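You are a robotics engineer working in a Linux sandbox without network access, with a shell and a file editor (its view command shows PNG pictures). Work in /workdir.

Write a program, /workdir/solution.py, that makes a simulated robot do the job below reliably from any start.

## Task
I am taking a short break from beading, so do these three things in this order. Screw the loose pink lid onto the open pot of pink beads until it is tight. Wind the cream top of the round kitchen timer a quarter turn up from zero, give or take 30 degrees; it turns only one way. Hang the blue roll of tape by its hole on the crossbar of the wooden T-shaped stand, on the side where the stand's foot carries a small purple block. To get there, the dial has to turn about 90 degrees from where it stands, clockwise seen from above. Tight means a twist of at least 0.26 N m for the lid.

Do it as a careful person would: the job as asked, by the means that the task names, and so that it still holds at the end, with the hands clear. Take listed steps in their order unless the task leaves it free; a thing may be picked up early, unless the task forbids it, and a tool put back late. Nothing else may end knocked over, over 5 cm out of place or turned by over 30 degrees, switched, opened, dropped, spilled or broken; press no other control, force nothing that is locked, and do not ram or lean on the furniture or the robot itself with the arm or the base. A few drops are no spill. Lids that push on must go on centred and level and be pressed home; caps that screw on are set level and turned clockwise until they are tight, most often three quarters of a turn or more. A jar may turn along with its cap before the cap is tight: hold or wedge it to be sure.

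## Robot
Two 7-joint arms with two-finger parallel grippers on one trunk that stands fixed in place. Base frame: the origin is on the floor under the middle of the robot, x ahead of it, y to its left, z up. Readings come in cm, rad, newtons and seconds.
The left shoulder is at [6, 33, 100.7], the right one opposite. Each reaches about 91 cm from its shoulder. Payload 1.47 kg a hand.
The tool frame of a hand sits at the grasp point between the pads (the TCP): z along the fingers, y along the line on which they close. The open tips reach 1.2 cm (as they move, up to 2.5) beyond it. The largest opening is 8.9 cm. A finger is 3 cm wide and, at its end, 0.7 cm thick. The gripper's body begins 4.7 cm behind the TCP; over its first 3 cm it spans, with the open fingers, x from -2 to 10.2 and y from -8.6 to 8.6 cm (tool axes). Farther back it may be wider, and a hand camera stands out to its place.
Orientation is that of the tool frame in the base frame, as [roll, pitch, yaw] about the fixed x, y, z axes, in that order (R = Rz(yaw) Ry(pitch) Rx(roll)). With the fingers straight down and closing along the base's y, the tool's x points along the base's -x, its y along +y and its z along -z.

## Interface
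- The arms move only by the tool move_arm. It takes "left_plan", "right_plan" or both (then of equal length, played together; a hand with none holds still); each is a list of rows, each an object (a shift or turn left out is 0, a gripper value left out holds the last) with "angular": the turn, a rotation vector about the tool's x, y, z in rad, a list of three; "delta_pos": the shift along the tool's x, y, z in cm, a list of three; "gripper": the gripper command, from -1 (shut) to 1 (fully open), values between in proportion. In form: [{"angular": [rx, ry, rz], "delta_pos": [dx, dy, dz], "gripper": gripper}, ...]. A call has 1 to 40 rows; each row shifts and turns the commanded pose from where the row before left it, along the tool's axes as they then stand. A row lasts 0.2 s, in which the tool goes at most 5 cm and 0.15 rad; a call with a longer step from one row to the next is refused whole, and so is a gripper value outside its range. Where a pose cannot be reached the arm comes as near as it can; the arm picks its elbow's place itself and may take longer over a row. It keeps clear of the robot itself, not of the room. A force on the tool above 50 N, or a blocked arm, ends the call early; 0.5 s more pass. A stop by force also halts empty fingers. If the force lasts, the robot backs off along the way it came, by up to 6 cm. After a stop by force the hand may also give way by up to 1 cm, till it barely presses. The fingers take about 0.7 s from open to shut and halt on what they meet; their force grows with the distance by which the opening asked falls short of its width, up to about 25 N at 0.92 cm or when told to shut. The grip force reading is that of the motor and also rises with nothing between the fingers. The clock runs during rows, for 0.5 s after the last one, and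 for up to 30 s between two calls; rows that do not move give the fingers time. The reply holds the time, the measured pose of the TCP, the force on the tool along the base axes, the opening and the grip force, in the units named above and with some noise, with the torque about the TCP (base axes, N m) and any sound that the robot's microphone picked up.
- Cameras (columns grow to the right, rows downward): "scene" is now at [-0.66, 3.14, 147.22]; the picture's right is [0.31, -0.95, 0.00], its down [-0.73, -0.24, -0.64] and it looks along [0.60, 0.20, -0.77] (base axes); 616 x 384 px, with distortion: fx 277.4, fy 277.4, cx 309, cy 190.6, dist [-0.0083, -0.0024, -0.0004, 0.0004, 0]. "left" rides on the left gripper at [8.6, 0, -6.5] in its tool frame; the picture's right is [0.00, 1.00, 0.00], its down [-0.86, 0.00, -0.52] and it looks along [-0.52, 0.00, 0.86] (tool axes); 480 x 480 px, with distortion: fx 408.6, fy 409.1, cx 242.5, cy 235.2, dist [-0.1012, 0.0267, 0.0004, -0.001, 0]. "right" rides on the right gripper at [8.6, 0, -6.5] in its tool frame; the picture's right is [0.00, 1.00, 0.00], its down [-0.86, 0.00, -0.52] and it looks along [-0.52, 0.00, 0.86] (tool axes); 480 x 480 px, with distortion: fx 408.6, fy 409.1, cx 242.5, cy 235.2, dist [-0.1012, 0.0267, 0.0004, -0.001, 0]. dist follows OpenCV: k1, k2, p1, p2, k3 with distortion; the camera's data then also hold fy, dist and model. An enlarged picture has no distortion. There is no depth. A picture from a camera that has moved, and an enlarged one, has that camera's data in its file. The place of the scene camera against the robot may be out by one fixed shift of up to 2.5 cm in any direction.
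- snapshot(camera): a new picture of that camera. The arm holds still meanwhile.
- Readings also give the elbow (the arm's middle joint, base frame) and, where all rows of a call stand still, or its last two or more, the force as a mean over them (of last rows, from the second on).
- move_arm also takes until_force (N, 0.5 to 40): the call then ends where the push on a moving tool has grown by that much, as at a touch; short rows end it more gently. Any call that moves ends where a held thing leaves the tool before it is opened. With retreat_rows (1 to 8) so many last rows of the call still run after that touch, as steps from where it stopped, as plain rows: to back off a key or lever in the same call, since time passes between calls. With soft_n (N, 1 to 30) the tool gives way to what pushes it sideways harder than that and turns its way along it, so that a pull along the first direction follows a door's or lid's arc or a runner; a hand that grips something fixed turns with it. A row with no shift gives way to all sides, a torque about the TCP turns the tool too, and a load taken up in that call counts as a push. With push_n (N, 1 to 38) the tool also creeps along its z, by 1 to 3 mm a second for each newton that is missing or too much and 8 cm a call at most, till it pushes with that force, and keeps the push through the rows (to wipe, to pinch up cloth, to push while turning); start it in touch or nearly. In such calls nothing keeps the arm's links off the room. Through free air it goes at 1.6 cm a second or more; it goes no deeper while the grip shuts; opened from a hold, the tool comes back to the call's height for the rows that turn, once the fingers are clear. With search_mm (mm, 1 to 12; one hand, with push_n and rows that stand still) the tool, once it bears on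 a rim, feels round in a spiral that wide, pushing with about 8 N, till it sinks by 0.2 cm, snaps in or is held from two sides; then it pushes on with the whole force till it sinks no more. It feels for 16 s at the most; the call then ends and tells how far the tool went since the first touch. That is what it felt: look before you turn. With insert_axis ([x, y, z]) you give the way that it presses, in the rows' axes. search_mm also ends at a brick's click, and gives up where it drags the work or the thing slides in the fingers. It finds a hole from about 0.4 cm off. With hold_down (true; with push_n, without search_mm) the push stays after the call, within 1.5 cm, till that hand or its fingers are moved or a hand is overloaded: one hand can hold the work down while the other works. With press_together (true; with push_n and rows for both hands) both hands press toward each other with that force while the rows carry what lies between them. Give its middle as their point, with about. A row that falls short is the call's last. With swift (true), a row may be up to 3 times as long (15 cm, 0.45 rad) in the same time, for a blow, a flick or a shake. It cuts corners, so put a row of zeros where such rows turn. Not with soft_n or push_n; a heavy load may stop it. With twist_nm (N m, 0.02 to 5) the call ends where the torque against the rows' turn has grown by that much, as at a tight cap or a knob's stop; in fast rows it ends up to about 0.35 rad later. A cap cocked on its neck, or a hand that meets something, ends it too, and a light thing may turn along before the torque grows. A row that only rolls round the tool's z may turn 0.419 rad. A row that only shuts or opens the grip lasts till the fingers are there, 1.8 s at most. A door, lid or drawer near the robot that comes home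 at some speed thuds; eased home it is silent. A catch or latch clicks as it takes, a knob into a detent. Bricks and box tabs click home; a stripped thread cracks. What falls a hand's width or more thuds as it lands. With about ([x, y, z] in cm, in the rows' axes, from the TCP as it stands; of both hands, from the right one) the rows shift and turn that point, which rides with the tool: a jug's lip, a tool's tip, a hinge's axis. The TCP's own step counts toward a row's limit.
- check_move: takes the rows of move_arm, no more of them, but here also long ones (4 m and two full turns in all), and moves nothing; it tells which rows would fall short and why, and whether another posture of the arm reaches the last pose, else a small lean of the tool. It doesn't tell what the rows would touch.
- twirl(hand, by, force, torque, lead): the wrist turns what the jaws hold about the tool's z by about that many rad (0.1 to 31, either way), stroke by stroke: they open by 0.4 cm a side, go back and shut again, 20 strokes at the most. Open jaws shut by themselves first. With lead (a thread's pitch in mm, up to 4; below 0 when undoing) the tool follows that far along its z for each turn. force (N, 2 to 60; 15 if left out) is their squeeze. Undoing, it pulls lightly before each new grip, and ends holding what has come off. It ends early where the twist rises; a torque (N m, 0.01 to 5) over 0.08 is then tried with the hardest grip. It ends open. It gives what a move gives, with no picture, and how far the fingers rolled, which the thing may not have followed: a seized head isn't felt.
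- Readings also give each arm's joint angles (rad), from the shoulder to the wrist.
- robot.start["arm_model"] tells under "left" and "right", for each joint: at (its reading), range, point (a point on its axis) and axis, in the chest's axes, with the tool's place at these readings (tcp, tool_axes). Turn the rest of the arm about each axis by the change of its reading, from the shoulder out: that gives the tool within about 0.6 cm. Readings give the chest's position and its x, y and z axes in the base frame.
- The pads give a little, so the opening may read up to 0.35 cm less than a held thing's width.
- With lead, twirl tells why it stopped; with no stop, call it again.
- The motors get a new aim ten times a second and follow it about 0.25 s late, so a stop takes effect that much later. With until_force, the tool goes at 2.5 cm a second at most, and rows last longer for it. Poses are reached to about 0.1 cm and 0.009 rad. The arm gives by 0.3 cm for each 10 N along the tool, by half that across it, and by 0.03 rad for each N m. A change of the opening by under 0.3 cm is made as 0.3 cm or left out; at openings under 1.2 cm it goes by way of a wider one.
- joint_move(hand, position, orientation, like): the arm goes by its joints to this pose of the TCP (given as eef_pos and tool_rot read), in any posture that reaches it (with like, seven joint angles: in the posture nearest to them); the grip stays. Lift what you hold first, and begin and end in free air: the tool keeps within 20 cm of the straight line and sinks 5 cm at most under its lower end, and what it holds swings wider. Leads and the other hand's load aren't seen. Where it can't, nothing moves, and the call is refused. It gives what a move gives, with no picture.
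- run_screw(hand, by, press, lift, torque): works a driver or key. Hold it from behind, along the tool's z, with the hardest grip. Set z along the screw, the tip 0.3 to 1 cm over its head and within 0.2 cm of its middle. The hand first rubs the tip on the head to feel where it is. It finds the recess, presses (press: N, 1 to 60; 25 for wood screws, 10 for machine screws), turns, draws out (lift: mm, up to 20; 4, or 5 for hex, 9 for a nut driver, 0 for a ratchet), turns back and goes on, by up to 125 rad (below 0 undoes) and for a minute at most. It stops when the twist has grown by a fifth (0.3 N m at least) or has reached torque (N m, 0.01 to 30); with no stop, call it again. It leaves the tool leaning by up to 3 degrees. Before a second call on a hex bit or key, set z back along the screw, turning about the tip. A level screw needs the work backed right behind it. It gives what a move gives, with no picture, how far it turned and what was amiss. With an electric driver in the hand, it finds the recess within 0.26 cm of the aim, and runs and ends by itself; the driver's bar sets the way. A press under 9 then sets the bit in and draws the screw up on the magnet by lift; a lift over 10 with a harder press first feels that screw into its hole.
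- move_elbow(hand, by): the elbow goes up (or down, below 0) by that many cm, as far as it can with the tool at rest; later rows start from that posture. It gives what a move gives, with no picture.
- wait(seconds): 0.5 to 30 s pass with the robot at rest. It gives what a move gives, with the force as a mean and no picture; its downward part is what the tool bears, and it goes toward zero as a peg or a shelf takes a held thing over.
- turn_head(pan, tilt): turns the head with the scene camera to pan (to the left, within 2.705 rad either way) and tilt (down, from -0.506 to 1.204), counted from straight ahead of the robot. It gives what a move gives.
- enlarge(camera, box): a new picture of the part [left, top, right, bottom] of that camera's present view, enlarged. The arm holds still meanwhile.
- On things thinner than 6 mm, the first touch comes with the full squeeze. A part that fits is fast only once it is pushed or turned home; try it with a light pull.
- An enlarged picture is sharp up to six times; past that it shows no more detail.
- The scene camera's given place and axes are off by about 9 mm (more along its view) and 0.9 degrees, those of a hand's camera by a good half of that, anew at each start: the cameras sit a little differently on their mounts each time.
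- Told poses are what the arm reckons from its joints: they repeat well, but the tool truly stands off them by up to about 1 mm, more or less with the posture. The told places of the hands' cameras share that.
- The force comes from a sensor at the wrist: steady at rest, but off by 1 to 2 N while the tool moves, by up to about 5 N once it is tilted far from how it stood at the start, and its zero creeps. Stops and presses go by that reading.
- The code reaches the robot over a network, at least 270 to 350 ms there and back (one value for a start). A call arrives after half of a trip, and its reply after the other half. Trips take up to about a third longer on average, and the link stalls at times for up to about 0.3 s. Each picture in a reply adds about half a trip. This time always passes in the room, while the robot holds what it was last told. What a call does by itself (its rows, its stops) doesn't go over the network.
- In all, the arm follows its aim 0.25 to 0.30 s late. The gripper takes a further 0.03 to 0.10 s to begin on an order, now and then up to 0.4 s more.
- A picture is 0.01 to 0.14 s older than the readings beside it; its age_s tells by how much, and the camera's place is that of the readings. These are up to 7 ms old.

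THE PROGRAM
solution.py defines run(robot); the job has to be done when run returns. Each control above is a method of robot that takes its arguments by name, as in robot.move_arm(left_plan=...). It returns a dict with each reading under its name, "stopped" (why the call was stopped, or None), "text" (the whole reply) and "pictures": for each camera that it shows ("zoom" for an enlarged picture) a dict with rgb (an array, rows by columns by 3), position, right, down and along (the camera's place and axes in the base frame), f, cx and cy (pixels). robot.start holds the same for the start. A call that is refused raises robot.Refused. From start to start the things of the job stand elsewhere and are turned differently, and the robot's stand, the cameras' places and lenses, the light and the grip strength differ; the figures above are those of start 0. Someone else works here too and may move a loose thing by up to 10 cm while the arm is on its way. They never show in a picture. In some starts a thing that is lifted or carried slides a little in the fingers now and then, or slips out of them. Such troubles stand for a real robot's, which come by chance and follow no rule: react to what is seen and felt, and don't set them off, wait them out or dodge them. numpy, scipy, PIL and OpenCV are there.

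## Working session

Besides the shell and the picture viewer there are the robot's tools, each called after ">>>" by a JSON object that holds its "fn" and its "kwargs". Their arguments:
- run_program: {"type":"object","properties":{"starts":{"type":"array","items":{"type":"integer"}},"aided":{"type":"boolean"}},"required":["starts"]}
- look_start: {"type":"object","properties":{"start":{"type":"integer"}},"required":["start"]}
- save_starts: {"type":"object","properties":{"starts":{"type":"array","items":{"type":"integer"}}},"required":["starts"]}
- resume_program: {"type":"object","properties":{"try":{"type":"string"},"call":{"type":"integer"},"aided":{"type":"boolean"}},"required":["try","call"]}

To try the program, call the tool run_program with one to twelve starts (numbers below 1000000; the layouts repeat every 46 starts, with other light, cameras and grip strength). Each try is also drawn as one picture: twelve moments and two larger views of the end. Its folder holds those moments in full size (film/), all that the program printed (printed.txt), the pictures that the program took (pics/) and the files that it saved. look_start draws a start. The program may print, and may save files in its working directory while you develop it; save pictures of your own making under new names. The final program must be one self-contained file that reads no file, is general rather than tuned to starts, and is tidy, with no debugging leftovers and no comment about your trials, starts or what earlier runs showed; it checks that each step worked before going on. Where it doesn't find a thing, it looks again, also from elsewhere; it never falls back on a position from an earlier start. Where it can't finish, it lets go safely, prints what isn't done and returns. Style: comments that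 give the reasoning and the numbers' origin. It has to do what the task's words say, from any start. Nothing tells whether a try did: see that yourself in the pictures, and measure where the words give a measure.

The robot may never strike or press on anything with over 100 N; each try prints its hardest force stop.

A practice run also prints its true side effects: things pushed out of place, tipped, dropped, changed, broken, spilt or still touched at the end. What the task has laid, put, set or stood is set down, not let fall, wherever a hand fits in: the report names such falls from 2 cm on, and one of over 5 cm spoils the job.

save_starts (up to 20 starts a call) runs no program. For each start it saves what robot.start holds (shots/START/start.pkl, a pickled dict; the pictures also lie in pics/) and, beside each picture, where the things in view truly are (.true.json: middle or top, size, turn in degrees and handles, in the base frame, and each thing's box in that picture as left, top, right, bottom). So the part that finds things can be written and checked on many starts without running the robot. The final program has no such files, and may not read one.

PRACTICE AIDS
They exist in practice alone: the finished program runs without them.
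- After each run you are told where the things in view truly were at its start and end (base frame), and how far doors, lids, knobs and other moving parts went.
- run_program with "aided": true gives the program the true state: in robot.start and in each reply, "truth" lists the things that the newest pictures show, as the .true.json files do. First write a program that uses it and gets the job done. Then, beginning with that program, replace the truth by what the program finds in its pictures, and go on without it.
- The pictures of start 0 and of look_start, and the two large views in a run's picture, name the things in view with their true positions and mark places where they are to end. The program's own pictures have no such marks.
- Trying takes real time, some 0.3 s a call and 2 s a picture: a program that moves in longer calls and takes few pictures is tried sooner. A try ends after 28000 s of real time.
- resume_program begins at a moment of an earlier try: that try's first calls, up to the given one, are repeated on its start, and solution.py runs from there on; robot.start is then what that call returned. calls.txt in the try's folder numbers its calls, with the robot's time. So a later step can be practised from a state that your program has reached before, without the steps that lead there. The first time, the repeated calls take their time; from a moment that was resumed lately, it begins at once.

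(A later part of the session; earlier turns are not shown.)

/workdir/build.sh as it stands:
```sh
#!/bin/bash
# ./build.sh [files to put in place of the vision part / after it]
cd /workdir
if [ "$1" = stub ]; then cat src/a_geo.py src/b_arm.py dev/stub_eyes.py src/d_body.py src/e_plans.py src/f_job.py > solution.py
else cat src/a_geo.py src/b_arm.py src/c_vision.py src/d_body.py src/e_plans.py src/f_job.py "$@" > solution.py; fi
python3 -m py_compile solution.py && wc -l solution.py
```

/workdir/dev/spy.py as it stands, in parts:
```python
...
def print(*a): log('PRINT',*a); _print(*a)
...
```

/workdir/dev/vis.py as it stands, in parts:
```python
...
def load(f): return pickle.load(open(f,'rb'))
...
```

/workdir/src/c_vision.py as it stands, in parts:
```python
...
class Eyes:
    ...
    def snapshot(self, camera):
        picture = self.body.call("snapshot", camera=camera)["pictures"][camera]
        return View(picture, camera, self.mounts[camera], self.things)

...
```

```bash
cd /workdir; for s in 1 8 20 28; do echo == $s; grep -E "held .* tape|X |PRINT|stop move_arm|hangs|wound" runs/061_start$s/log.txt | awk '$1>280' | cut -c1-150; done; grep -A32 "X opposite" runs/061_start1/log.txt | cut -c1-140
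```

```text
== 1
 308 wound left 101 stroke 102 lean 0 [ 0.28  0.65  0.35  1.62 -0.26  0.92 -1.32]
 319 hangs 187 False 0.00 [22.94 22.69  1.2 ]
 344 X opposite wall [7.65 4.41 0.  ]
 352 held 205 tape 0.02 slid [0.13 0.34 0.  ] tipped 0.0 err [ 7.89  4.66 -0.01] tilt 0.2 true 0
 352 PRINT While trying to hang up the tape: the tape is not in the hand as planned.
 361 hangs 211 False 0.00 [23.1  22.69  1.2 ]
 386   stop move_arm stopped in row 4 (left hand): the force on the tool changed by as much {'until_force': 7}
 386 PRINT While trying to hang up the tape: the left hand met something on its way.
 390 hangs 230 False 0.00 [17.21 26.52  1.2 ]
 417 held 246 tape 0.70 slid [ 0.08  0.19 -0.07] tipped 0.2 err [ 0.07  0.02 -0.15] tilt 0.6 true 0
 423 held 248 tape 0.61 slid [ 0.11  0.08 -0.11] tipped 0.3 err [ 0.08 -0.17  0.09] tilt 89.8 true 89
 423 X stand off
 430 PRINT While trying to hang up the tape: the tape does not meet the bar.
 439   stop move_arm stopped in row 12 (left hand): the force on the tool changed by as muc {'until_force': 3}
 445 hangs 260 False 0.00 [17.34 26.55  1.2 ]
 476 held 277 tape 0.76 slid [-0.11  0.35  0.01] tipped 0.9 err [-0.08  0.14 -0.07] tilt 0.6 true 1
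 482 held 279 tape 0.63 slid [-0.05  0.1  -0.45] tipped 0.6 err [-0.08 -0.17 -0.11] tilt 89.6 true 90
 491   stop move_arm stopped in row 9 (left hand): the force on the tool changed by as much {'until_force': 2.5}
 499 hangs 290 True 0.56 [ 5.58  0.02 14.  ]
 499 PRINT All is done.
== 8
 299 X opposite wall [-7.74  4.47  0.  ]
 308 held 180 tape 0.05 slid [ 0.36 -0.02  0.13] tipped 0.0 err [-7.42  4.44  0.07] tilt 0.2 true 1
 308 PRINT While trying to hang up the tape: the tape is not in the hand as planned.
 319 hangs 187 False 0.00 [ -2.54 -32.35   1.2 ]
 380 held 214 tape 0.78 slid [-0.14  0.23 -0.01] tipped 0.8 err [-0.17  0.13 -0.11] tilt 0.4 true 0
 387 held 216 tape 0.60 slid [-0.08  0.22 -0.22] tipped 0.6 err [-0.06  0.21 -0.23] tilt 89.0 true 91
 387 X stand off
 394 PRINT While trying to hang up the tape: the tape does not meet the bar.
 404   stop move_arm stopped in row 14 (left hand): the force on the tool changed by as muc {'until_force': 3}
 409 hangs 228 False 0.00 [ -0.67 -37.21   1.2 ]
 440 wound right 99 stroke 16 lean 0 [ 0.14  0.68 -0.04  1.53  0.03  0.92  0.24]
 479 held 267 tape 0.79 slid [-0.17  0.24  0.01] tipped 1.1 err [-0.13  0.19 -0.1 ] tilt 1.3 true 1
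 485 held 269 tape 0.64 slid [-0.09  0.18 -0.2 ] tipped 0.9 err [-0.03  0.21 -0.27] tilt 89.4 true 91
 495   stop move_arm stopped in row 9 (left hand): the force on the tool changed by as much {'until_force': 2.5}
 505 hangs 281 True 0.80 [ 5.45 -0.02 13.9 ]
 505 PRINT All is done.
== 20
 312 wound left 101 stroke 102 lean 1 [-0.03  0.67  0.39  1.6  -0.28  0.93 -2.49]
 322 hangs 191 False 0.00 [13.15 23.52  1.2 ]
 351 X opposite wall [8.83 0.   0.  ]
 359 held 212 tape 0.03 slid [0.25 0.08 0.01] tipped 0.0 err [ 9.17  0.08 -0.03] tilt 0.2 true 0
 359 PRINT While trying to hang up the tape: the tape is not in the hand as planned.
 367 hangs 218 False 0.00 [13.21 23.51  1.2 ]
 404 held 239 tape 0.67 slid [-0.1  -0.   -0.07] tipped 0.1 err [ 0.01 -0.11 -0.18] tilt 0.1 true 0
 407   stop move_arm stopped in row 5 (left hand): the held thing left the tool; the comman {}
 407 PRINT While trying to hang up the tape: it slipped from the fingers.
 410 hangs 244 False 0.00 [13.15 23.63  1.2 ]
 449 held 265 tape 0.66 slid [-0.05  0.04 -0.13] tipped 0.1 err [-0.02 -0.07 -0.17] tilt 0.3 true 0
 455 held 267 tape 0.62 slid [-0.13 -0.18  0.03] tipped 0.1 err [-0.13 -0.18  0.07] tilt 89.9 true 90
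 455 X stand off
 463 PRINT While trying to hang up the tape: the tape does not meet the bar.
 470   stop move_arm stopped in row 9 (left hand): the force on the tool changed by as much {'until_force': 3}
 478 hangs 280 False 0.00 [13.46 23.89  1.2 ]
 508 wound left 99 stroke 18 lean 0 [ 0.22  0.62  0.09  1.63 -0.07  0.89 -1.94]
 550 held 322 tape 0.65 slid [-0.11 -0.01 -0.12] tipped 0.1 err [-0.01 -0.06 -0.22] tilt 0.1 true 0
 556 held 324 tape 0.62 slid [-0.07  0.14 -0.11] tipped 8.9 err [-0.1   0.22  0.24] tilt 81.8 true 88
 565   stop move_arm stopped in row 7 (left hand): the force on the tool changed by as much {'until_force': 2.5}
 575 hangs 335 True 0.86 [ 3.51 -0.62 13.9 ]
 575 PRINT All is done.
== 28
 300 X opposite wall [ 8.94 -0.   -0.  ]
 308 held 175 tape 0.03 slid [ 0.17 -0.11 -0.02] tipped 0.0 err [ 9.15 -0.06 -0.1 ] tilt 0.4 true 0
 308 PRINT While trying to hang up the tape: the tape is not in the hand as planned.
 316 hangs 181 False 0.08 [-17.15  -9.52   1.2 ]
 344 held 198 tape 0.71 slid [ 0.16  0.07 -0.16] tipped 0.4 err [ 0.06 -0.04 -0.24] tilt 0.0 true 0
 352 held 200 tape 0.71 slid [0.41 0.37 0.02] tipped 7.9 err [0.08 0.12 0.03] tilt 88.3 true 87
 352 X stand off
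 359 PRINT While trying to hang up the tape: the tape does not meet the bar.
 369   stop move_arm stopped in row 6 (left hand): the force on the tool changed by as much {'until_force': 3}
 374 hangs 212 False 0.06 [-16.83  -9.59   1.2 ]
 400 held 228 tape 0.71 slid [ 0.15  0.06 -0.06] tipped 0.4 err [ 0.02 -0.   -0.22] tilt 0.3 true 1
 408 held 230 tape 0.66 slid [ 0.12 -0.09  0.08] tipped 7.6 err [0.09 0.16 0.03] tilt 88.7 true 87
 418   stop move_arm stopped in row 8 (left hand): the force on the tool changed by as much {'until_force': 2.5}
 429 hangs 242 True 0.82 [ 5.57  0.1  14.  ]
 429 PRINT All is done.
 344 X opposite wall [7.65 4.41 0.  ]
 352 grasp left tape 2.2 19.3
 352 held 205 tape 0.02 slid [0.13 0.34 0.  ] tipped 0.0 err [ 7.89  4.66 -0.01] tilt 0.2 true 0
 352 PRINT While trying to hang up the tape: the tape is not in the hand as planned.
 361 hangs 211 False 0.00 [23.1  22.69  1.2 ]
 361   see 213 scene stand 0.89 [0.06 0.04] moved 0.1 yaw 0
 361     purple scene 32
 361   see 214 scene closed_pot 0.96 [ 0.04 -0.01] moved 0.0 
 361   see 215 scene timer 0.96 [-0.06 -0.05] moved 0.0 
 361   see 216 scene tape 0.87 [-0.12 -0.13] moved 0.2 
 369   see 219 left stand 0.84 [-0.06  0.05] moved 0.1 yaw 0
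 369     purple left 32
 372 tape plan [[55.0, 47.0, 83.0], [65.0, 40.0, 87.0], [75.0, 32.0, 92.0]]
 380   see 223 left tape 0.94 [0.04 0.09] moved 0.3 
 382   see 225 left tape 0.90 [0.05 0.07] moved 0.0 
 386   stop move_arm stopped in row 4 (left hand): the force on the tool changed by as much {'until_force': 7}
 386 PRINT While trying to hang up the tape: the left hand met something on its way.
 390 hangs 230 False 0.00 [17.21 26.52  1.2 ]
 390   see 232 scene stand 0.89 [0.06 0.04] moved 0.1 yaw 0
 390     purple scene 33
 390   see 233 scene closed_pot 0.99 [ 0.03 -0.01] moved 0.0 
 390   see 234 scene timer 0.99 [-0.04 -0.05] moved 0.0 
 390   see 235 scene tape 0.88 [-0.1  -0.17] moved 7.3 
 400   see 238 left stand 0.85 [-0.05  0.02] moved 0.1 yaw 0
 400     purple left 32
 402 tape plan [[50.0, 42.0, 78.0], [66.0, 39.0, 78.0], [75.0, 32.0, 92.0]]
 410   see 241 left tape 0.97 [0.01 0.  ] moved 0.2 
 412   see 243 left tape 0.90 [0.02 0.04] moved 0.0 
 417 grasp left tape 2.11 19.9
 417 held 246 tape 0.70 slid [ 0.08  0.19 -0.07] tipped 0.2 err [ 0.07  0.02 -0.15] tilt 0.6 true 0
 423 held 248 tape 0.61 slid [ 0.11  0.08 -0.11] tipped 0.3 err [ 0.08 -0.17  0.09] tilt 89.8 true 89
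 423 X stand off
 430   at left [71.05 35.32 88.17] {'until_force': 2.5}
```

View /workdir/runs/061_start20/film.png

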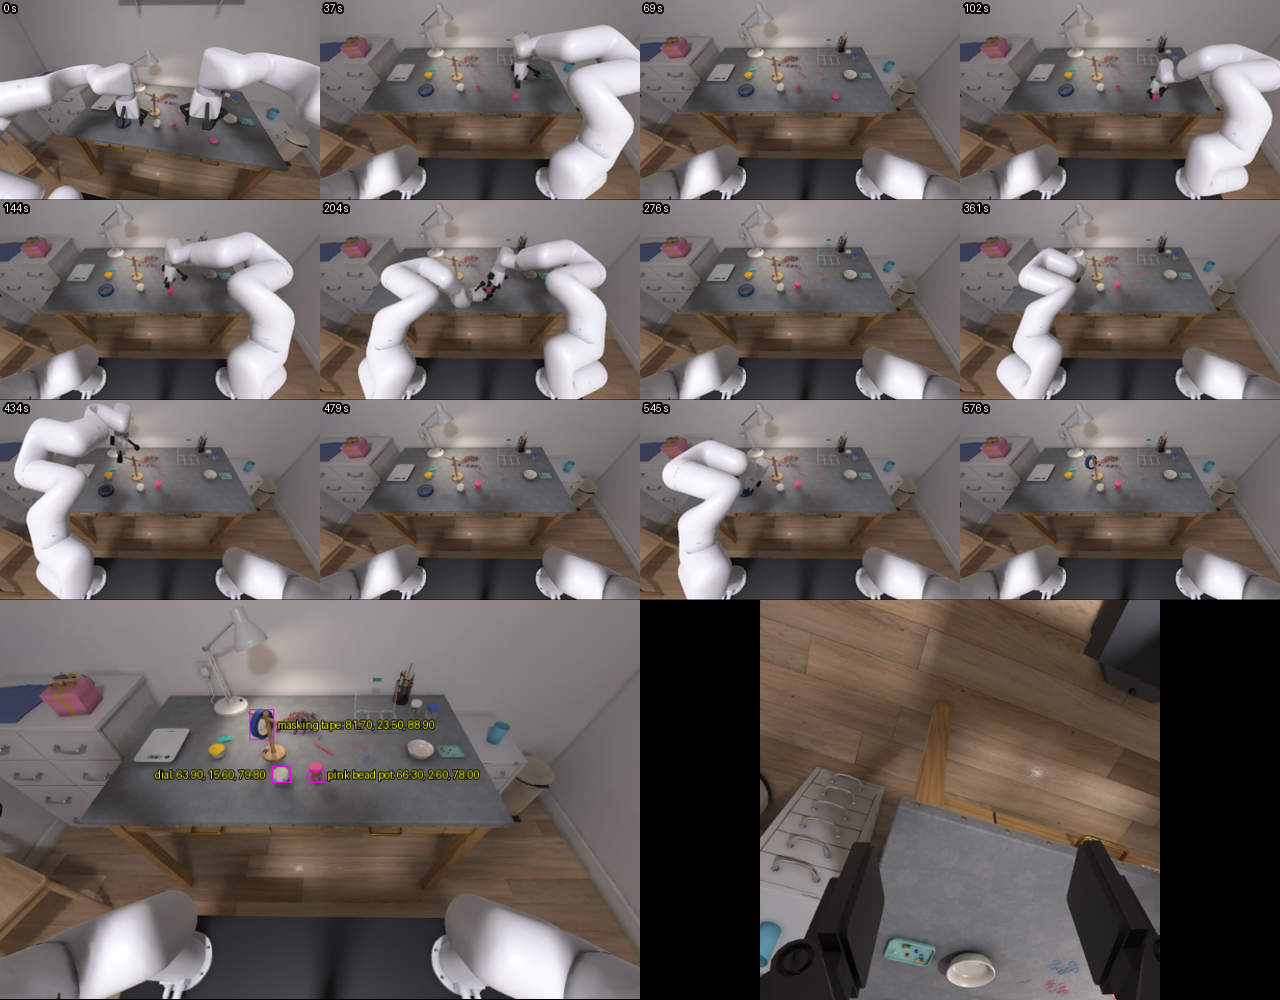

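```bash
cd /workdir; awk '$1>400' runs/061_start20/log.txt | grep -vE "closed_pot|timer|purple" | cut -c1-150; cat > /tmp/q.py <<'EOF'
import pickle,glob
for f in sorted(glob.glob('/workdir/runs/061_start20/p*.pkl')):
    n=int(f.split('/p')[-1][:3])
    if n>262:
        d=pickle.load(open(f,'rb')); t=d['now']
        print(f.split('/')[-1],{k:(t[k].get('centre') or t[k].get('top'),t[k].get('yaw'),t[k].get('tilt')) for k in ("stand's bar",'masking tape') if k in t})
EOF
python3 /tmp/q.py | uniq -f1
```

```text
 404 grasp left tape 2.21 24.9
 404 held 239 tape 0.67 slid [-0.1  -0.   -0.07] tipped 0.1 err [ 0.01 -0.11 -0.18] tilt 0.1 true 0
 407   stop move_arm stopped in row 5 (left hand): the held thing left the tool; the comman {}
 407 PRINT While trying to hang up the tape: it slipped from the fingers.
 410 hangs 244 False 0.00 [13.15 23.63  1.2 ]
 410   see 246 scene stand 0.88 [0.12 0.02] moved 0.2 yaw 0
 410   see 249 scene tape 0.75 [-0.1 -0.1] moved 0.7 
 425   see 254 left stand 0.83 [-0.06 -0.1 ] moved 0.2 yaw 0
 427 tape plan [[63.0, 42.0, 83.0], [74.0, 37.0, 87.0], [84.0, 31.0, 92.0]]
 441   see 260 left tape 0.85 [-0.03 -0.05] moved 0.1 
 444   see 262 left tape 0.89 [-0.03 -0.04] moved 0.0 
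 449 grasp left tape 2.21 24.8
 449 held 265 tape 0.66 slid [-0.05  0.04 -0.13] tipped 0.1 err [-0.02 -0.07 -0.17] tilt 0.3 true 0
 455 held 267 tape 0.62 slid [-0.13 -0.18  0.03] tipped 0.1 err [-0.13 -0.18  0.07] tilt 89.9 true 90
 455 X stand off
 463   at left [82.61 35.01 83.89] {'until_force': 2.5}
 463 PRINT While trying to hang up the tape: the tape does not meet the bar.
 470   stop move_arm stopped in row 9 (left hand): the force on the tool changed by as much {'until_force': 3}
 470   at left [59.01 41.42 79.14] {'until_force': 3}
 478 hangs 280 False 0.00 [13.46 23.89  1.2 ]
 478   see 282 scene stand 0.87 [0.11 0.02] moved 0.2 yaw 0
 478   see 285 scene tape 0.75 [-0.05 -0.07] moved 0.9 
 508 dial forces [-0.1, 0.1, 4.5, 8.9, 13.5, 12.5, 1.8, 0.0]
 508 wound left 99 stroke 18 lean 0 [ 0.22  0.62  0.09  1.63 -0.07  0.89 -1.94]
 517   see 304 scene stand 0.87 [0.13 0.02] moved 0.0 yaw 0
 517   see 307 scene tape 0.73 [-0.05 -0.06] moved 0.0 
 526   see 311 left stand 0.83 [-0.05 -0.09] moved 0.2 yaw 0
 529 tape plan [[63.0, 42.0, 83.0], [74.0, 37.0, 87.0], [84.0, 31.0, 92.0]]
 542   see 317 left tape 0.85 [ 0.02 -0.02] moved 0.1 
 545   see 319 left tape 0.90 [-0.   -0.07] moved 0.0 
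 550 grasp left tape 2.16 24.6
 550 held 322 tape 0.65 slid [-0.11 -0.01 -0.12] tipped 0.1 err [-0.01 -0.06 -0.22] tilt 0.1 true 0
 556 held 324 tape 0.62 slid [-0.07  0.14 -0.11] tipped 8.9 err [-0.1   0.22  0.24] tilt 81.8 true 88
 565   stop move_arm stopped in row 7 (left hand): the force on the tool changed by as much {'until_force': 2.5}
 565   at left [79.05 27.84 86.76] {'until_force': 2.5}
 575 hangs 335 True 0.86 [ 3.51 -0.62 13.9 ]
 575 PRINT All is done.
p265_left.pkl {"stand's bar": ([81.8, 25.2, 92.8], 66.0, None), 'masking tape': ([63.3, 42.1, 76.3], -141.0, 0)}
p267_left.pkl {"stand's bar": ([81.8, 25.2, 92.8], 66.0, None), 'masking tape': ([84.6, 32.4, 91.7], 170.0, 90)}
p279_scene.pkl {"stand's bar": ([81.8, 25.2, 92.8], 66.0, None), 'masking tape': ([63.3, 42.5, 76.2], -137.0, 0)}
p322_left.pkl {"stand's bar": ([81.8, 25.2, 92.8], 66.0, None), 'masking tape': ([63.2, 42.5, 76.3], -136.0, 0)}
p324_left.pkl {"stand's bar": ([81.8, 25.2, 92.8], 66.0, None), 'masking tape': ([84.7, 32.4, 91.6], 174.0, 88)}
p325_scene.pkl {"stand's bar": ([81.8, 25.2, 92.8], 66.0, None), 'masking tape': ([84.7, 32.3, 91.6], 174.0, 88)}
p334_scene.pkl {"stand's bar": ([82.6, 25.2, 92.8], 61.0, None), 'masking tape': ([81.7, 23.5, 88.9], 150.0, 90)}
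```

```bash
cd /workdir; awk '$2>548' runs/061_start20/calls.txt; cat > solution.py <<'EOF'
def run(robot):
    s = robot.start
    print([s.get(k) for k in ("stopped", "time_s", "left_eef_pos", "left_tool_rot", "left_ft_force", "left_finger_gap")])
    r = robot.snapshot(camera="left")
    print([(t["name"], t.get("centre") or t.get("top"), t.get("yaw"), t.get("tilt")) for t in r.get("truth", []) if "tape" in t["name"] or "bar" in t["name"]])
EOF
```

```text
320 549.1 s move_arm
321 550.5 s move_arm
322 550.9 s snapshot
323 555.7 s move_arm
324 556.0 s snapshot
325 556.6 s snapshot
326 557.1 s enlarge
327 558.7 s move_arm
328 563.0 s move_arm
329 565.1 s move_arm
330 566.4 s move_arm
331 569.5 s move_arm
332 572.1 s joint_move
333 575.0 s joint_move
334 575.3 s snapshot
335 575.7 s enlarge
```

>>> {"fn": "resume_program", "kwargs": {"try": "061_start20", "call": 328, "aided": true}}

```text
start 20: the program ran to its end; ended at 564 s after 1 calls; force stops 0; side effects: masking tape is still touched; picture: runs/062_start20/film.png
truly, at the start (base frame, cm): pink bead pot middle [66.1, 2.4, 78.0], turned 22.0 degrees; dial middle [64.1, 15.5, 79.8], turned to 0.0 degrees (shut 0.0, open 355.0); masking tape middle [63.7, 42.2, 76.2], turned -143.0 degrees; stand's bar top [81.8, 25.2, 92.8], turned 66.0 degrees; kitchen timer middle [64.1, 15.5, 76.7], turned -87.0 degrees; lid middle [58.0, -25.0, 75.6], turned -90.0 degrees
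truly, at the end (base frame, cm): pink bead pot middle [66.3, 2.6, 78.0], turned 30.0 degrees; dial middle [63.9, 15.6, 79.8], turned to 92.6 degrees (shut 0.0, open 355.0); masking tape middle [82.0, 25.3, 91.6], turned -176.0 degrees; stand's bar top [81.8, 25.2, 92.8], turned 66.0 degrees; bracelet stand middle [79.8, 20.6, 85.1], turned 66.0 degrees; loom base middle [79.4, 23.9, 76.8], turned 66.0 degrees; lid middle [80.0, 44.5, 77.8], turned -90.0 degrees; kitchen timer middle [63.9, 15.6, 76.7], turned -89.0 degrees; peg loom middle [96.0, 16.7, 76.1], turned 81.0 degrees; lid middle [66.3, 2.6, 80.8], turned 16.0 degrees; blue band on the pegs middle [94.5, 5.9, 76.7]; flame loom bracelet middle [102.8, 16.6, 75.6]; pink band woven into the fishtail middle [94.5, 5.9, 76.1]; end loop of the fishtail middle [89.1, 2.3, 75.2]; loom hook middle [83.8, 0.8, 75.3], turned 48.0 degrees; band drawer middle [64.2, 43.0, 65.1], slid to 0.0 (shut 0.0, open 28.0)
truly, parts that move: dial turns from 0 (shut) to 355 (open) degrees: 0 at the start, 0 to 103 on the way, 92.6 at the end; tool drawer slides from 0 (shut) to 280 (open) mm: 0 at the start, 0 to 0 on the way, 0 at the end; band drawer slides from 0 (shut) to 280 (open) mm: 0 at the start, 0 to 0 on the way, 0 at the end
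[None, 563.0, [78.88, 27.93, 88.75], [2.032, 0.316, 0.766], [0.2, 0.2, -0.9], 1.99]
[('masking tape', [82.0, 25.2, 91.6], -176.0, 78), ("stand's bar", [81.8, 25.2, 92.8], 66.0, None)]
```

>>> {"fn": "resume_program", "kwargs": {"try": "061_start20", "call": 330, "aided": true}}

```text
start 20: the program ran to its end; ended at 567 s after 1 calls; force stops 0; side effects: none; picture: runs/063_start20/film.png
truly, at the start (base frame, cm): pink bead pot middle [66.1, 2.4, 78.0], turned 22.0 degrees; dial middle [64.1, 15.5, 79.8], turned to 0.0 degrees (shut 0.0, open 355.0); masking tape middle [63.7, 42.2, 76.2], turned -143.0 degrees; stand's bar top [81.8, 25.2, 92.8], turned 66.0 degrees; kitchen timer middle [64.1, 15.5, 76.7], turned -87.0 degrees; lid middle [58.0, -25.0, 75.6], turned -90.0 degrees
truly, at the end (base frame, cm): pink bead pot middle [66.3, 2.6, 78.0], turned 30.0 degrees; dial middle [63.9, 15.6, 79.8], turned to 92.3 degrees (shut 0.0, open 355.0); masking tape middle [81.7, 23.5, 88.9], turned 150.0 degrees; stand's bar top [82.6, 25.2, 92.8], turned 61.0 degrees; bracelet stand middle [80.2, 20.8, 85.1], turned 61.0 degrees; loom base middle [80.3, 24.2, 76.8], turned 61.0 degrees; lid middle [80.0, 44.5, 77.8], turned -90.0 degrees; kitchen timer middle [63.9, 15.6, 76.7], turned -89.0 degrees; peg loom middle [96.0, 16.7, 76.1], turned 81.0 degrees; flame loom bracelet middle [102.8, 16.6, 75.6]; blue band on the pegs middle [94.5, 5.9, 76.7]; lid middle [66.3, 2.6, 80.8], turned 16.0 degrees; pink band woven into the fishtail middle [94.5, 5.9, 76.1]; end loop of the fishtail middle [89.1, 2.3, 75.2]; band drawer middle [64.2, 43.0, 65.1], slid to 0.0 (shut 0.0, open 28.0); loom hook middle [83.8, 0.8, 75.3], turned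 48.0 degrees
truly, parts that move: dial turns from 0 (shut) to 355 (open) degrees: 0 at the start, 0 to 92.7 on the way, 92.3 at the end; band drawer slides from 0 (shut) to 280 (open) mm: 0 at the start, 0 to 0 on the way, 0 at the end
[None, 566.4, [79.06, 27.94, 86.76], [2.032, 0.316, 0.768], [0.2, 0.0, 0.0], 3.44]
[('masking tape', [81.7, 23.5, 88.9], 150.0, 90), ("stand's bar", [82.6, 25.2, 92.8], 61.0, None)]
```

```bash
cd /workdir; ./build.sh; md5sum solution.py; cp solution.py /tmp/solution_v7.py; diff /tmp/solution_v6.py solution.py; python3 -m py_compile solution.py && echo compiles; awk 'length>100' solution.py | wc -l; grep -nE "truth|pickle|open\(|log\(" solution.py | grep -v "np.log\|math.log"
```

```text
2077 solution.py
1ffc9245fea24139394dcba13005466c  solution.py
942,944c942,950
<     def tape_in_hand(self, guess):
<         tape = self.held(self.snapshot("left"), "tape", guess, np.arange(-40, 41, 5) * DEG)
<         return tape.frame if tape.share > self.ENOUGH else guess
---
>     def tape_grasp(self, planned):
>         """The left hand's pose in the frame of the tape that it grips.  The wall is as wide all
>         round, so only a look tells whether the fingers have the planned side of it: then half of
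>         the outline or more fits, else hardly any."""
>         tool, tips = self.body.pose("left"), np.arange(-40, 41, 5) * DEG
>         tape = self.held(self.snapshot("left"), "tape", tool @ inverse(planned), tips)
>         if tape.share < 0.3:
>             raise Unfinished("the tape is not in the hand as planned")
>         return inverse(tape.frame) @ tool
1998a2005
>         self.eyes.tape_grasp(plan.grasp)     # while it can still be let go where it lies
2006,2007c2013
<         body, held = self.body, self.body.pose("left")
<         grasp = inverse(self.eyes.tape_in_hand(held @ inverse(plan.grasp))) @ held
---
>         body, grasp = self.body, self.eyes.tape_grasp(plan.grasp)
2013c2019
<         self.way_back["left"][:0] = [threaded, before]
---
>         self.way_back["left"][:0] = [lowered, threaded, before]
2017c2023,2025
<             body.follow("left", [raised(lowered, -0.5)], step=0.5, until_force=2.5)
---
>             # The fingers open only once the bar is felt to bear the tape.
>             if not body.follow("left", [raised(lowered, -1.5)], step=0.5, until_force=2.5):
>                 raise Unfinished("the tape does not meet the bar")
compiles
0
```

>>> {"fn": "run_program", "kwargs": {"starts": [576,577,578,579,580,581,582,583,584,585,586,587]}}

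```text
start 576: the program ran to its end; ended at 372 s after 232 calls; force stops 0; side effects: none; picture: runs/064_start576/film.png
truly, at the start (base frame, cm): pink bead pot middle [53.4, 2.9, 78.0], turned 132.0 degrees; dial middle [59.4, -15.5, 79.8], turned to 0.0 degrees (shut 0.0, open 355.0); masking tape middle [54.4, 25.4, 76.2], turned 28.0 degrees; stand's bar top [73.2, 7.2, 92.8], turned 7.0 degrees; kitchen timer middle [59.4, -15.5, 76.7], turned -98.0 degrees; lid middle [58.0, -25.0, 75.6], turned -90.0 degrees; bracelet stand middle [68.2, 6.6, 85.1], turned 7.0 degrees; loose blue loom band middle [74.4, -17.2, 75.1]; loose blue loom band middle [74.9, -21.0, 75.1]
truly, at the end (base frame, cm): pink bead pot middle [53.4, 2.8, 78.0], turned 132.0 degrees; dial middle [59.6, -15.4, 79.8], turned to 92.2 degrees (shut 0.0, open 355.0); masking tape middle [73.7, 7.3, 89.1], turned 70.0 degrees; stand's bar top [73.2, 7.3, 92.8], turned 7.0 degrees
truly, parts that move: dial turns from 0 (shut) to 355 (open) degrees: 0 at the start, 0 to 99.3 on the way, 92.2 at the end; tool drawer slides from 0 (shut) to 280 (open) mm: 0 at the start, 0 to 0 on the way, 0 at the end; band drawer slides from 0 (shut) to 280 (open) mm: 0 at the start, 0 to 0 on the way, 0 at the end
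The lid is tight: it bore 0.41 N m.
All is done.

start 577: the program ran to its end; ended at 317 s after 186 calls; force stops 0; side effects: none; picture: runs/064_start577/film.png
truly, at the start (base frame, cm): pink bead pot middle [43.4, -28.1, 78.0], turned -12.0 degrees; dial middle [66.8, -9.2, 79.8], turned to 0.0 degrees (shut 0.0, open 355.0); masking tape middle [49.2, 33.8, 76.2], turned -113.0 degrees; lid middle [53.0, -30.0, 75.6], turned -90.0 degrees; kitchen timer middle [66.8, -9.2, 76.7], turned 89.0 degrees; bracelet stand middle [73.1, 16.1, 85.1], turned -2.0 degrees; loose blue loom band middle [69.4, -22.2, 75.1]; loose blue loom band middle [69.9, -26.0, 75.1]; loose blue loom band middle [71.5, -20.0, 75.1]; loose blue loom band middle [71.8, -21.9, 75.2]; loose blue loom band middle [71.7, -26.1, 75.1]; loose blue loom band middle [72.5, -23.8, 75.1]; loose blue loom band middle [73.1, -22.9, 75.1]; tool drawer middle [59.2, -28.0, 65.1], slid to 0.0 (shut 0.0, open 28.0); loom base middle [76.0, 17.7, 76.8], turned -2.0 degrees; loose pink loom band middle [77.9, -22.9, 75.1]
truly, at the end (base frame, cm): pink bead pot middle [43.7, -28.3, 78.0], turned -13.0 degrees; dial middle [67.0, -9.3, 79.8], turned to 94.6 degrees (shut 0.0, open 355.0); masking tape middle [78.4, 15.9, 89.0], turned -118.0 degrees; stand's bar top [78.1, 15.9, 92.8], turned -2.0 degrees
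truly, parts that move: dial turns from 0 (shut) to 355 (open) degrees: 0 at the start, 0 to 101.3 on the way, 94.6 at the end; tool drawer slides from 0 (shut) to 280 (open) mm: 0 at the start, 0 to 0 on the way, 0 at the end; kitchen scale tare button slides from 0 (shut) to 2 (open) mm: -0 at the start, -0 to -0 on the way, -0 at the end; band drawer slides from 0 (shut) to 280 (open) mm: 0 at the start, 0 to 0 on the way, 0 at the end
The lid is tight: it bore 0.44 N m.
All is done.

start 578: the program ran to its end; ended at 402 s after 218 calls; force stops 0; side effects: none; picture: runs/064_start578/film.png
truly, at the start (base frame, cm): pink bead pot middle [72.4, -25.2, 78.0], turned -76.0 degrees; dial middle [62.0, -14.8, 79.8], turned to 0.0 degrees (shut 0.0, open 355.0); masking tape middle [62.0, 26.3, 76.2], turned -128.0 degrees; stand's bar top [61.7, 3.2, 92.8], turned -174.0 degrees; bracelet stand middle [66.7, 3.7, 85.1], turned -174.0 degrees; loom base middle [64.0, 1.8, 76.8], turned -174.0 degrees; kitchen timer middle [62.0, -14.8, 76.7], turned -23.0 degrees
truly, at the end (base frame, cm): pink bead pot middle [72.3, -25.0, 78.0], turned -71.0 degrees; dial middle [61.9, -14.6, 79.8], turned to 92.2 degrees (shut 0.0, open 355.0); masking tape middle [62.0, 3.4, 88.9], turned 105.0 degrees; stand's bar top [61.7, 3.2, 92.8], turned -174.0 degrees
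truly, parts that move: dial turns from 0 (shut) to 355 (open) degrees: 0 at the start, 0 to 102 on the way, 92.2 at the end; tool drawer slides from 0 (shut) to 280 (open) mm: 0 at the start, 0 to 0 on the way, 0 at the end; band drawer slides from 0 (shut) to 280 (open) mm: 0 at the start, 0 to 0 on the way, 0 at the end; band box lid turns from 0 (shut) to 115 (open) degrees: 115 at the start, 115 to 115 on the way, 115 at the end
The lid is tight: it bore 0.46 N m.
All is done.

start 579: the program ran to its end; ended at 431 s after 247 calls; force stops 0; side effects: none; picture: runs/064_start579/film.png
truly, at the start (base frame, cm): pink bead pot middle [74.8, -36.1, 78.0], turned -122.0 degrees; dial middle [56.6, -4.1, 79.8], turned to 0.0 degrees (shut 0.0, open 355.0); masking tape middle [60.8, 21.8, 76.2], turned -172.0 degrees; stand's bar top [80.4, 21.5, 92.8], turned 68.0 degrees
truly, at the end (base frame, cm): pink bead pot middle [75.0, -36.0, 78.0], turned -115.0 degrees; dial middle [56.5, -4.2, 79.8], turned to 87.8 degrees (shut 0.0, open 355.0); masking tape middle [79.9, 20.2, 89.0], turned 174.0 degrees; stand's bar top [80.4, 21.5, 92.8], turned 68.0 degrees
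truly, parts that move: dial turns from 0 (shut) to 355 (open) degrees: 0 at the start, 0 to 100.9 on the way, 87.8 at the end; tool drawer slides from 0 (shut) to 280 (open) mm: 0 at the start, 0 to 0 on the way, 0 at the end; band drawer slides from 0 (shut) to 280 (open) mm: 0 at the start, 0 to 0 on the way, 0 at the end; band box lid turns from 0 (shut) to 115 (open) degrees: 115 at the start, 115 to 115 on the way, 115 at the end
The lid is tight: it bore 0.48 N m.
While trying to hang up the tape: it slipped from the fingers.
All is done.

start 580: the program ran to its end; ended at 328 s after 192 calls; force stops 0; side effects: none; picture: runs/064_start580/film.png
truly, at the start (base frame, cm): pink bead pot middle [50.6, -33.7, 78.0], turned 58.0 degrees; dial middle [75.9, -28.7, 79.8], turned to 0.0 degrees (shut 0.0, open 355.0); masking tape middle [62.2, 27.2, 76.2], turned -31.0 degrees; stand's bar top [67.7, 3.6, 92.8], turned -100.0 degrees; bracelet stand middle [68.6, 8.5, 85.1], turned -100.0 degrees; loom base middle [69.7, 5.4, 76.8], turned -100.0 degrees; lid middle [58.0, -25.0, 75.6], turned -90.0 degrees
truly, at the end (base frame, cm): pink bead pot middle [50.4, -33.5, 78.0], turned 64.0 degrees; dial middle [75.9, -28.6, 79.8], turned to 91.7 degrees (shut 0.0, open 355.0); masking tape middle [67.5, 2.8, 89.0], turned -25.0 degrees; stand's bar top [67.7, 3.5, 92.8], turned -101.0 degrees
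truly, parts that move: dial turns from 0 (shut) to 355 (open) degrees: 0 at the start, 0 to 102 on the way, 91.7 at the end; tool drawer slides from 0 (shut) to 280 (open) mm: 0 at the start, 0 to 0 on the way, 0 at the end; band drawer slides from 0 (shut) to 280 (open) mm: 0 at the start, 0 to 0 on the way, 0 at the end; band box lid turns from 0 (shut) to 115 (open) degrees: 115 at the start, 115 to 115 on the way, 115 at the end
The lid is tight: it bore 0.40 N m.
All is done.

start 581: the program ran to its end; ended at 380 s after 226 calls; force stops 0; side effects: none; picture: runs/064_start581/film.png
truly, at the start (base frame, cm): pink bead pot middle [51.7, -3.4, 78.0], turned 87.0 degrees; dial middle [50.8, 5.1, 79.8], turned to 0.0 degrees (shut 0.0, open 355.0); masking tape middle [55.9, 33.0, 76.2], turned -71.0 degrees; stand's bar top [59.9, 11.5, 92.8], turned -176.0 degrees; lid middle [58.0, -20.0, 75.6], turned -90.0 degrees; kitchen timer middle [50.8, 5.1, 76.7], turned 113.0 degrees; bracelet stand middle [64.9, 11.9, 85.1], turned -176.0 degrees; loom base middle [62.2, 10.0, 76.8], turned -176.0 degrees; loose blue loom band middle [74.4, -12.2, 75.1]; loose blue loom band middle [74.9, -16.0, 75.1]
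truly, at the end (base frame, cm): pink bead pot middle [51.7, -3.4, 78.0], turned 91.0 degrees; dial middle [50.9, 5.1, 79.8], turned to 90.8 degrees (shut 0.0, open 355.0); masking tape middle [59.3, 11.4, 89.0], turned -70.0 degrees; stand's bar top [59.9, 11.5, 92.8], turned -175.0 degrees
truly, parts that move: dial turns from 0 (shut) to 355 (open) degrees: 0 at the start, 0 to 98.1 on the way, 90.8 at the end; tool drawer slides from 0 (shut) to 280 (open) mm: 0 at the start, 0 to 0 on the way, 0 at the end; band drawer slides from 0 (shut) to 280 (open) mm: 0 at the start, 0 to 0 on the way, 0 at the end
The lid is tight: it bore 0.45 N m.
All is done.

start 582: the program ran to its end; ended at 422 s after 255 calls; force stops 0; side effects: none; picture: runs/064_start582/film.png
truly, at the start (base frame, cm): pink bead pot middle [69.8, -28.2, 78.0], turned -71.0 degrees; dial middle [73.1, 5.7, 79.8], turned to 0.0 degrees (shut 0.0, open 355.0); masking tape middle [59.6, 22.7, 76.2], turned 122.0 degrees
truly, at the end (base frame, cm): pink bead pot middle [69.7, -28.6, 78.0], turned -71.0 degrees; dial middle [73.4, 6.1, 79.8], turned to 93.6 degrees (shut 0.0, open 355.0); masking tape middle [84.4, 20.5, 89.1], turned 76.0 degrees; stand's bar top [83.9, 20.3, 92.8], turned 14.0 degrees
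truly, parts that move: dial turns from 0 (shut) to 355 (open) degrees: 0 at the start, 0 to 103 on the way, 93.6 at the end; tool drawer slides from 0 (shut) to 280 (open) mm: 0 at the start, 0 to 0 on the way, 0 at the end; band drawer slides from 0 (shut) to 280 (open) mm: 0 at the start, 0 to 0 on the way, 0 at the end; band box lid turns from 0 (shut) to 115 (open) degrees: 115 at the start, 115 to 115 on the way, 115 at the end
The lid is tight: it bore 0.38 N m.
All is done.

start 583: the program ran to its end; ended at 365 s after 219 calls; force stops 0; side effects: none; picture: runs/064_start583/film.png
truly, at the start (base frame, cm): pink bead pot middle [69.4, -18.1, 78.0], turned -64.0 degrees; dial middle [62.2, 5.1, 79.8], turned to 0.0 degrees (shut 0.0, open 355.0); masking tape middle [63.3, 28.1, 76.2], turned -113.0 degrees; stand's bar top [79.9, 28.4, 92.8], turned 99.0 degrees; lid middle [58.0, -25.0, 75.6], turned -90.0 degrees; kitchen timer middle [62.2, 5.1, 76.7], turned -9.0 degrees
truly, at the end (base frame, cm): pink bead pot middle [69.5, -18.2, 78.0], turned -60.0 degrees; dial middle [62.5, 5.4, 79.8], turned to 90.8 degrees (shut 0.0, open 355.0); masking tape middle [79.9, 28.7, 88.9], turned -160.0 degrees; stand's bar top [80.0, 28.5, 92.8], turned 99.0 degrees
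truly, parts that move: dial turns from 0 (shut) to 355 (open) degrees: 0 at the start, 0 to 98.9 on the way, 90.8 at the end; tool drawer slides from 0 (shut) to 280 (open) mm: 0 at the start, 0 to 0 on the way, 0 at the end; band drawer slides from 0 (shut) to 280 (open) mm: 0 at the start, 0 to 0 on the way, 0 at the end; band box lid turns from 0 (shut) to 115 (open) degrees: 115 at the start, 115 to 115 on the way, 115 at the end
The lid is tight: it bore 0.42 N m.
All is done.

start 584: the program ran to its end; ended at 384 s after 225 calls; force stops 0; side effects: none; picture: runs/064_start584/film.png
truly, at the start (base frame, cm): pink bead pot middle [72.5, -7.3, 78.0], turned -70.0 degrees; dial middle [56.1, -7.6, 79.8], turned to 0.0 degrees (shut 0.0, open 355.0); masking tape middle [55.8, 27.4, 76.2], turned 88.0 degrees; stand's bar top [77.2, 18.9, 92.8], turned 97.0 degrees; kitchen timer middle [56.1, -7.6, 76.7], turned -13.0 degrees; lid middle [58.0, -30.0, 75.6], turned -90.0 degrees
truly, at the end (base frame, cm): pink bead pot middle [72.6, -7.5, 78.0], turned -73.0 degrees; dial middle [56.2, -7.9, 79.8], turned to 92.8 degrees (shut 0.0, open 355.0); masking tape middle [77.1, 19.2, 89.1], turned 159.0 degrees; stand's bar top [77.1, 18.9, 92.8], turned 98.0 degrees
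truly, parts that move: dial turns from 0 (shut) to 355 (open) degrees: 0 at the start, 0 to 103 on the way, 92.8 at the end; tool drawer slides from 0 (shut) to 280 (open) mm: 0 at the start, 0 to 0 on the way, 0 at the end; band drawer slides from 0 (shut) to 280 (open) mm: 0 at the start, 0 to 0 on the way, 0 at the end; kitchen scale tare button slides from 0 (shut) to 2 (open) mm: -0 at the start, -0 to -0 on the way, -0 at the end
The lid is tight: it bore 0.43 N m.
All is done.

start 585: the program ran to its end; ended at 316 s after 189 calls; force stops 0; side effects: none; picture: runs/064_start585/film.png
truly, at the start (base frame, cm): pink bead pot middle [54.6, -13.9, 78.0], turned -2.0 degrees; dial middle [74.1, -34.4, 79.8], turned to 0.0 degrees (shut 0.0, open 355.0); masking tape middle [62.6, 30.2, 76.2], turned -102.0 degrees; stand's bar top [61.1, 11.4, 92.8], turned -164.0 degrees; lid middle [58.0, -30.0, 75.6], turned -90.0 degrees; bracelet stand middle [65.9, 12.8, 85.1], turned -164.0 degrees; loom base middle [63.6, 10.4, 76.8], turned -164.0 degrees
truly, at the end (base frame, cm): pink bead pot middle [54.6, -14.2, 78.0], turned 2.0 degrees; dial middle [74.2, -34.6, 79.8], turned to 93.0 degrees (shut 0.0, open 355.0); masking tape middle [60.6, 11.4, 89.0], turned -58.0 degrees; stand's bar top [61.1, 11.5, 92.8], turned -164.0 degrees
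truly, parts that move: dial turns from 0 (shut) to 355 (open) degrees: 0 at the start, 0 to 99.9 on the way, 93 at the end; tool drawer slides from 0 (shut) to 280 (open) mm: 0 at the start, 0 to 0 on the way, 0 at the end; band drawer slides from 0 (shut) to 280 (open) mm: 0 at the start, 0 to 0 on the way, 0 at the end
The lid is tight: it bore 0.39 N m.
All is done.

start 586: the program ran to its end; ended at 405 s after 252 calls; force stops 0; side effects: none; picture: runs/064_start586/film.png
truly, at the start (base frame, cm): pink bead pot middle [62.7, -3.8, 78.0], turned 150.0 degrees; dial middle [79.0, 15.6, 79.8], turned to 0.0 degrees (shut 0.0, open 355.0); masking tape middle [55.9, 37.0, 76.2], turned 31.0 degrees; stand's bar top [66.6, 13.1, 92.8], turned 7.0 degrees; lid middle [58.0, -20.0, 75.6], turned -90.0 degrees; bracelet stand middle [61.6, 12.5, 85.1], turned 7.0 degrees; loom base middle [64.2, 14.5, 76.8], turned 7.0 degrees
truly, at the end (base frame, cm): pink bead pot middle [62.8, -3.6, 78.0], turned 160.0 degrees; dial middle [79.1, 15.3, 79.8], turned to 90.3 degrees (shut 0.0, open 355.0); masking tape middle [67.3, 13.2, 89.1], turned 70.0 degrees; stand's bar top [66.6, 13.1, 92.8], turned 7.0 degrees
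truly, parts that move: dial turns from 0 (shut) to 355 (open) degrees: 0 at the start, 0 to 96.9 on the way, 90.3 at the end; tool drawer slides from 0 (shut) to 280 (open) mm: 0 at the start, 0 to 0 on the way, 0 at the end; band drawer slides from 0 (shut) to 280 (open) mm: 0 at the start, 0 to 0 on the way, 0 at the end; kitchen scale tare button slides from 0 (shut) to 2 (open) mm: -0 at the start, -0 to -0 on the way, -0 at the end
The lid is tight: it bore 0.38 N m.
All is done.

start 587: the program ran to its end; ended at 328 s after 192 calls; force stops 0; side effects: none; picture: runs/064_start587/film.png
truly, at the start (base frame, cm): pink bead pot middle [55.9, -14.4, 78.0], turned -44.0 degrees; dial middle [67.3, -27.7, 79.8], turned to 0.0 degrees (shut 0.0, open 355.0); masking tape middle [56.4, 30.7, 76.2], turned -20.0 degrees; stand's bar top [61.9, -0.3, 92.8], turned -89.0 degrees; bracelet stand middle [61.8, 4.7, 85.1], turned -89.0 degrees; loom base middle [63.5, 1.9, 76.8], turned -89.0 degrees; lid middle [58.0, -25.0, 75.6], turned -90.0 degrees; kitchen timer middle [67.3, -27.7, 76.7], turned 54.0 degrees
truly, at the end (base frame, cm): pink bead pot middle [56.1, -14.2, 78.0], turned -39.0 degrees; dial middle [67.5, -27.7, 79.8], turned to 90.2 degrees (shut 0.0, open 355.0); masking tape middle [62.0, -0.6, 89.0], turned -27.0 degrees; stand's bar top [61.9, -0.3, 92.8], turned -89.0 degrees
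truly, parts that move: dial turns from 0 (shut) to 355 (open) degrees: 0 at the start, 0 to 99.9 on the way, 90.2 at the end; tool drawer slides from 0 (shut) to 280 (open) mm: 0 at the start, 0 to 0 on the way, 0 at the end; band drawer slides from 0 (shut) to 280 (open) mm: 0 at the start, 0 to 0 on the way, 0 at the end
The lid is tight: it bore 0.45 N m.
All is done.
```

```bash
cd /workdir; cat > /tmp/ends.py <<'EOF'
import sys,glob
from PIL import Image, ImageDraw
ds=sorted(glob.glob(f'/workdir/runs/{sys.argv[1]}_start*'))
W=Image.new('RGB',(4*420,3*290))
for i,d in enumerate(ds):
    f=sorted(glob.glob(d+'/pics/*_zoom.png'))[-1]
    im=Image.open(f).convert('RGB'); im.thumbnail((420,290))
    ImageDraw.Draw(im).text((4,4),d.split('start')[-1],fill=(255,255,0))
    W.paste(im,((i%4)*420,(i//4)*290))
W.save('/tmp/ends.png')
EOF
python3 /tmp/ends.py 064
```

```text
(no output)
```

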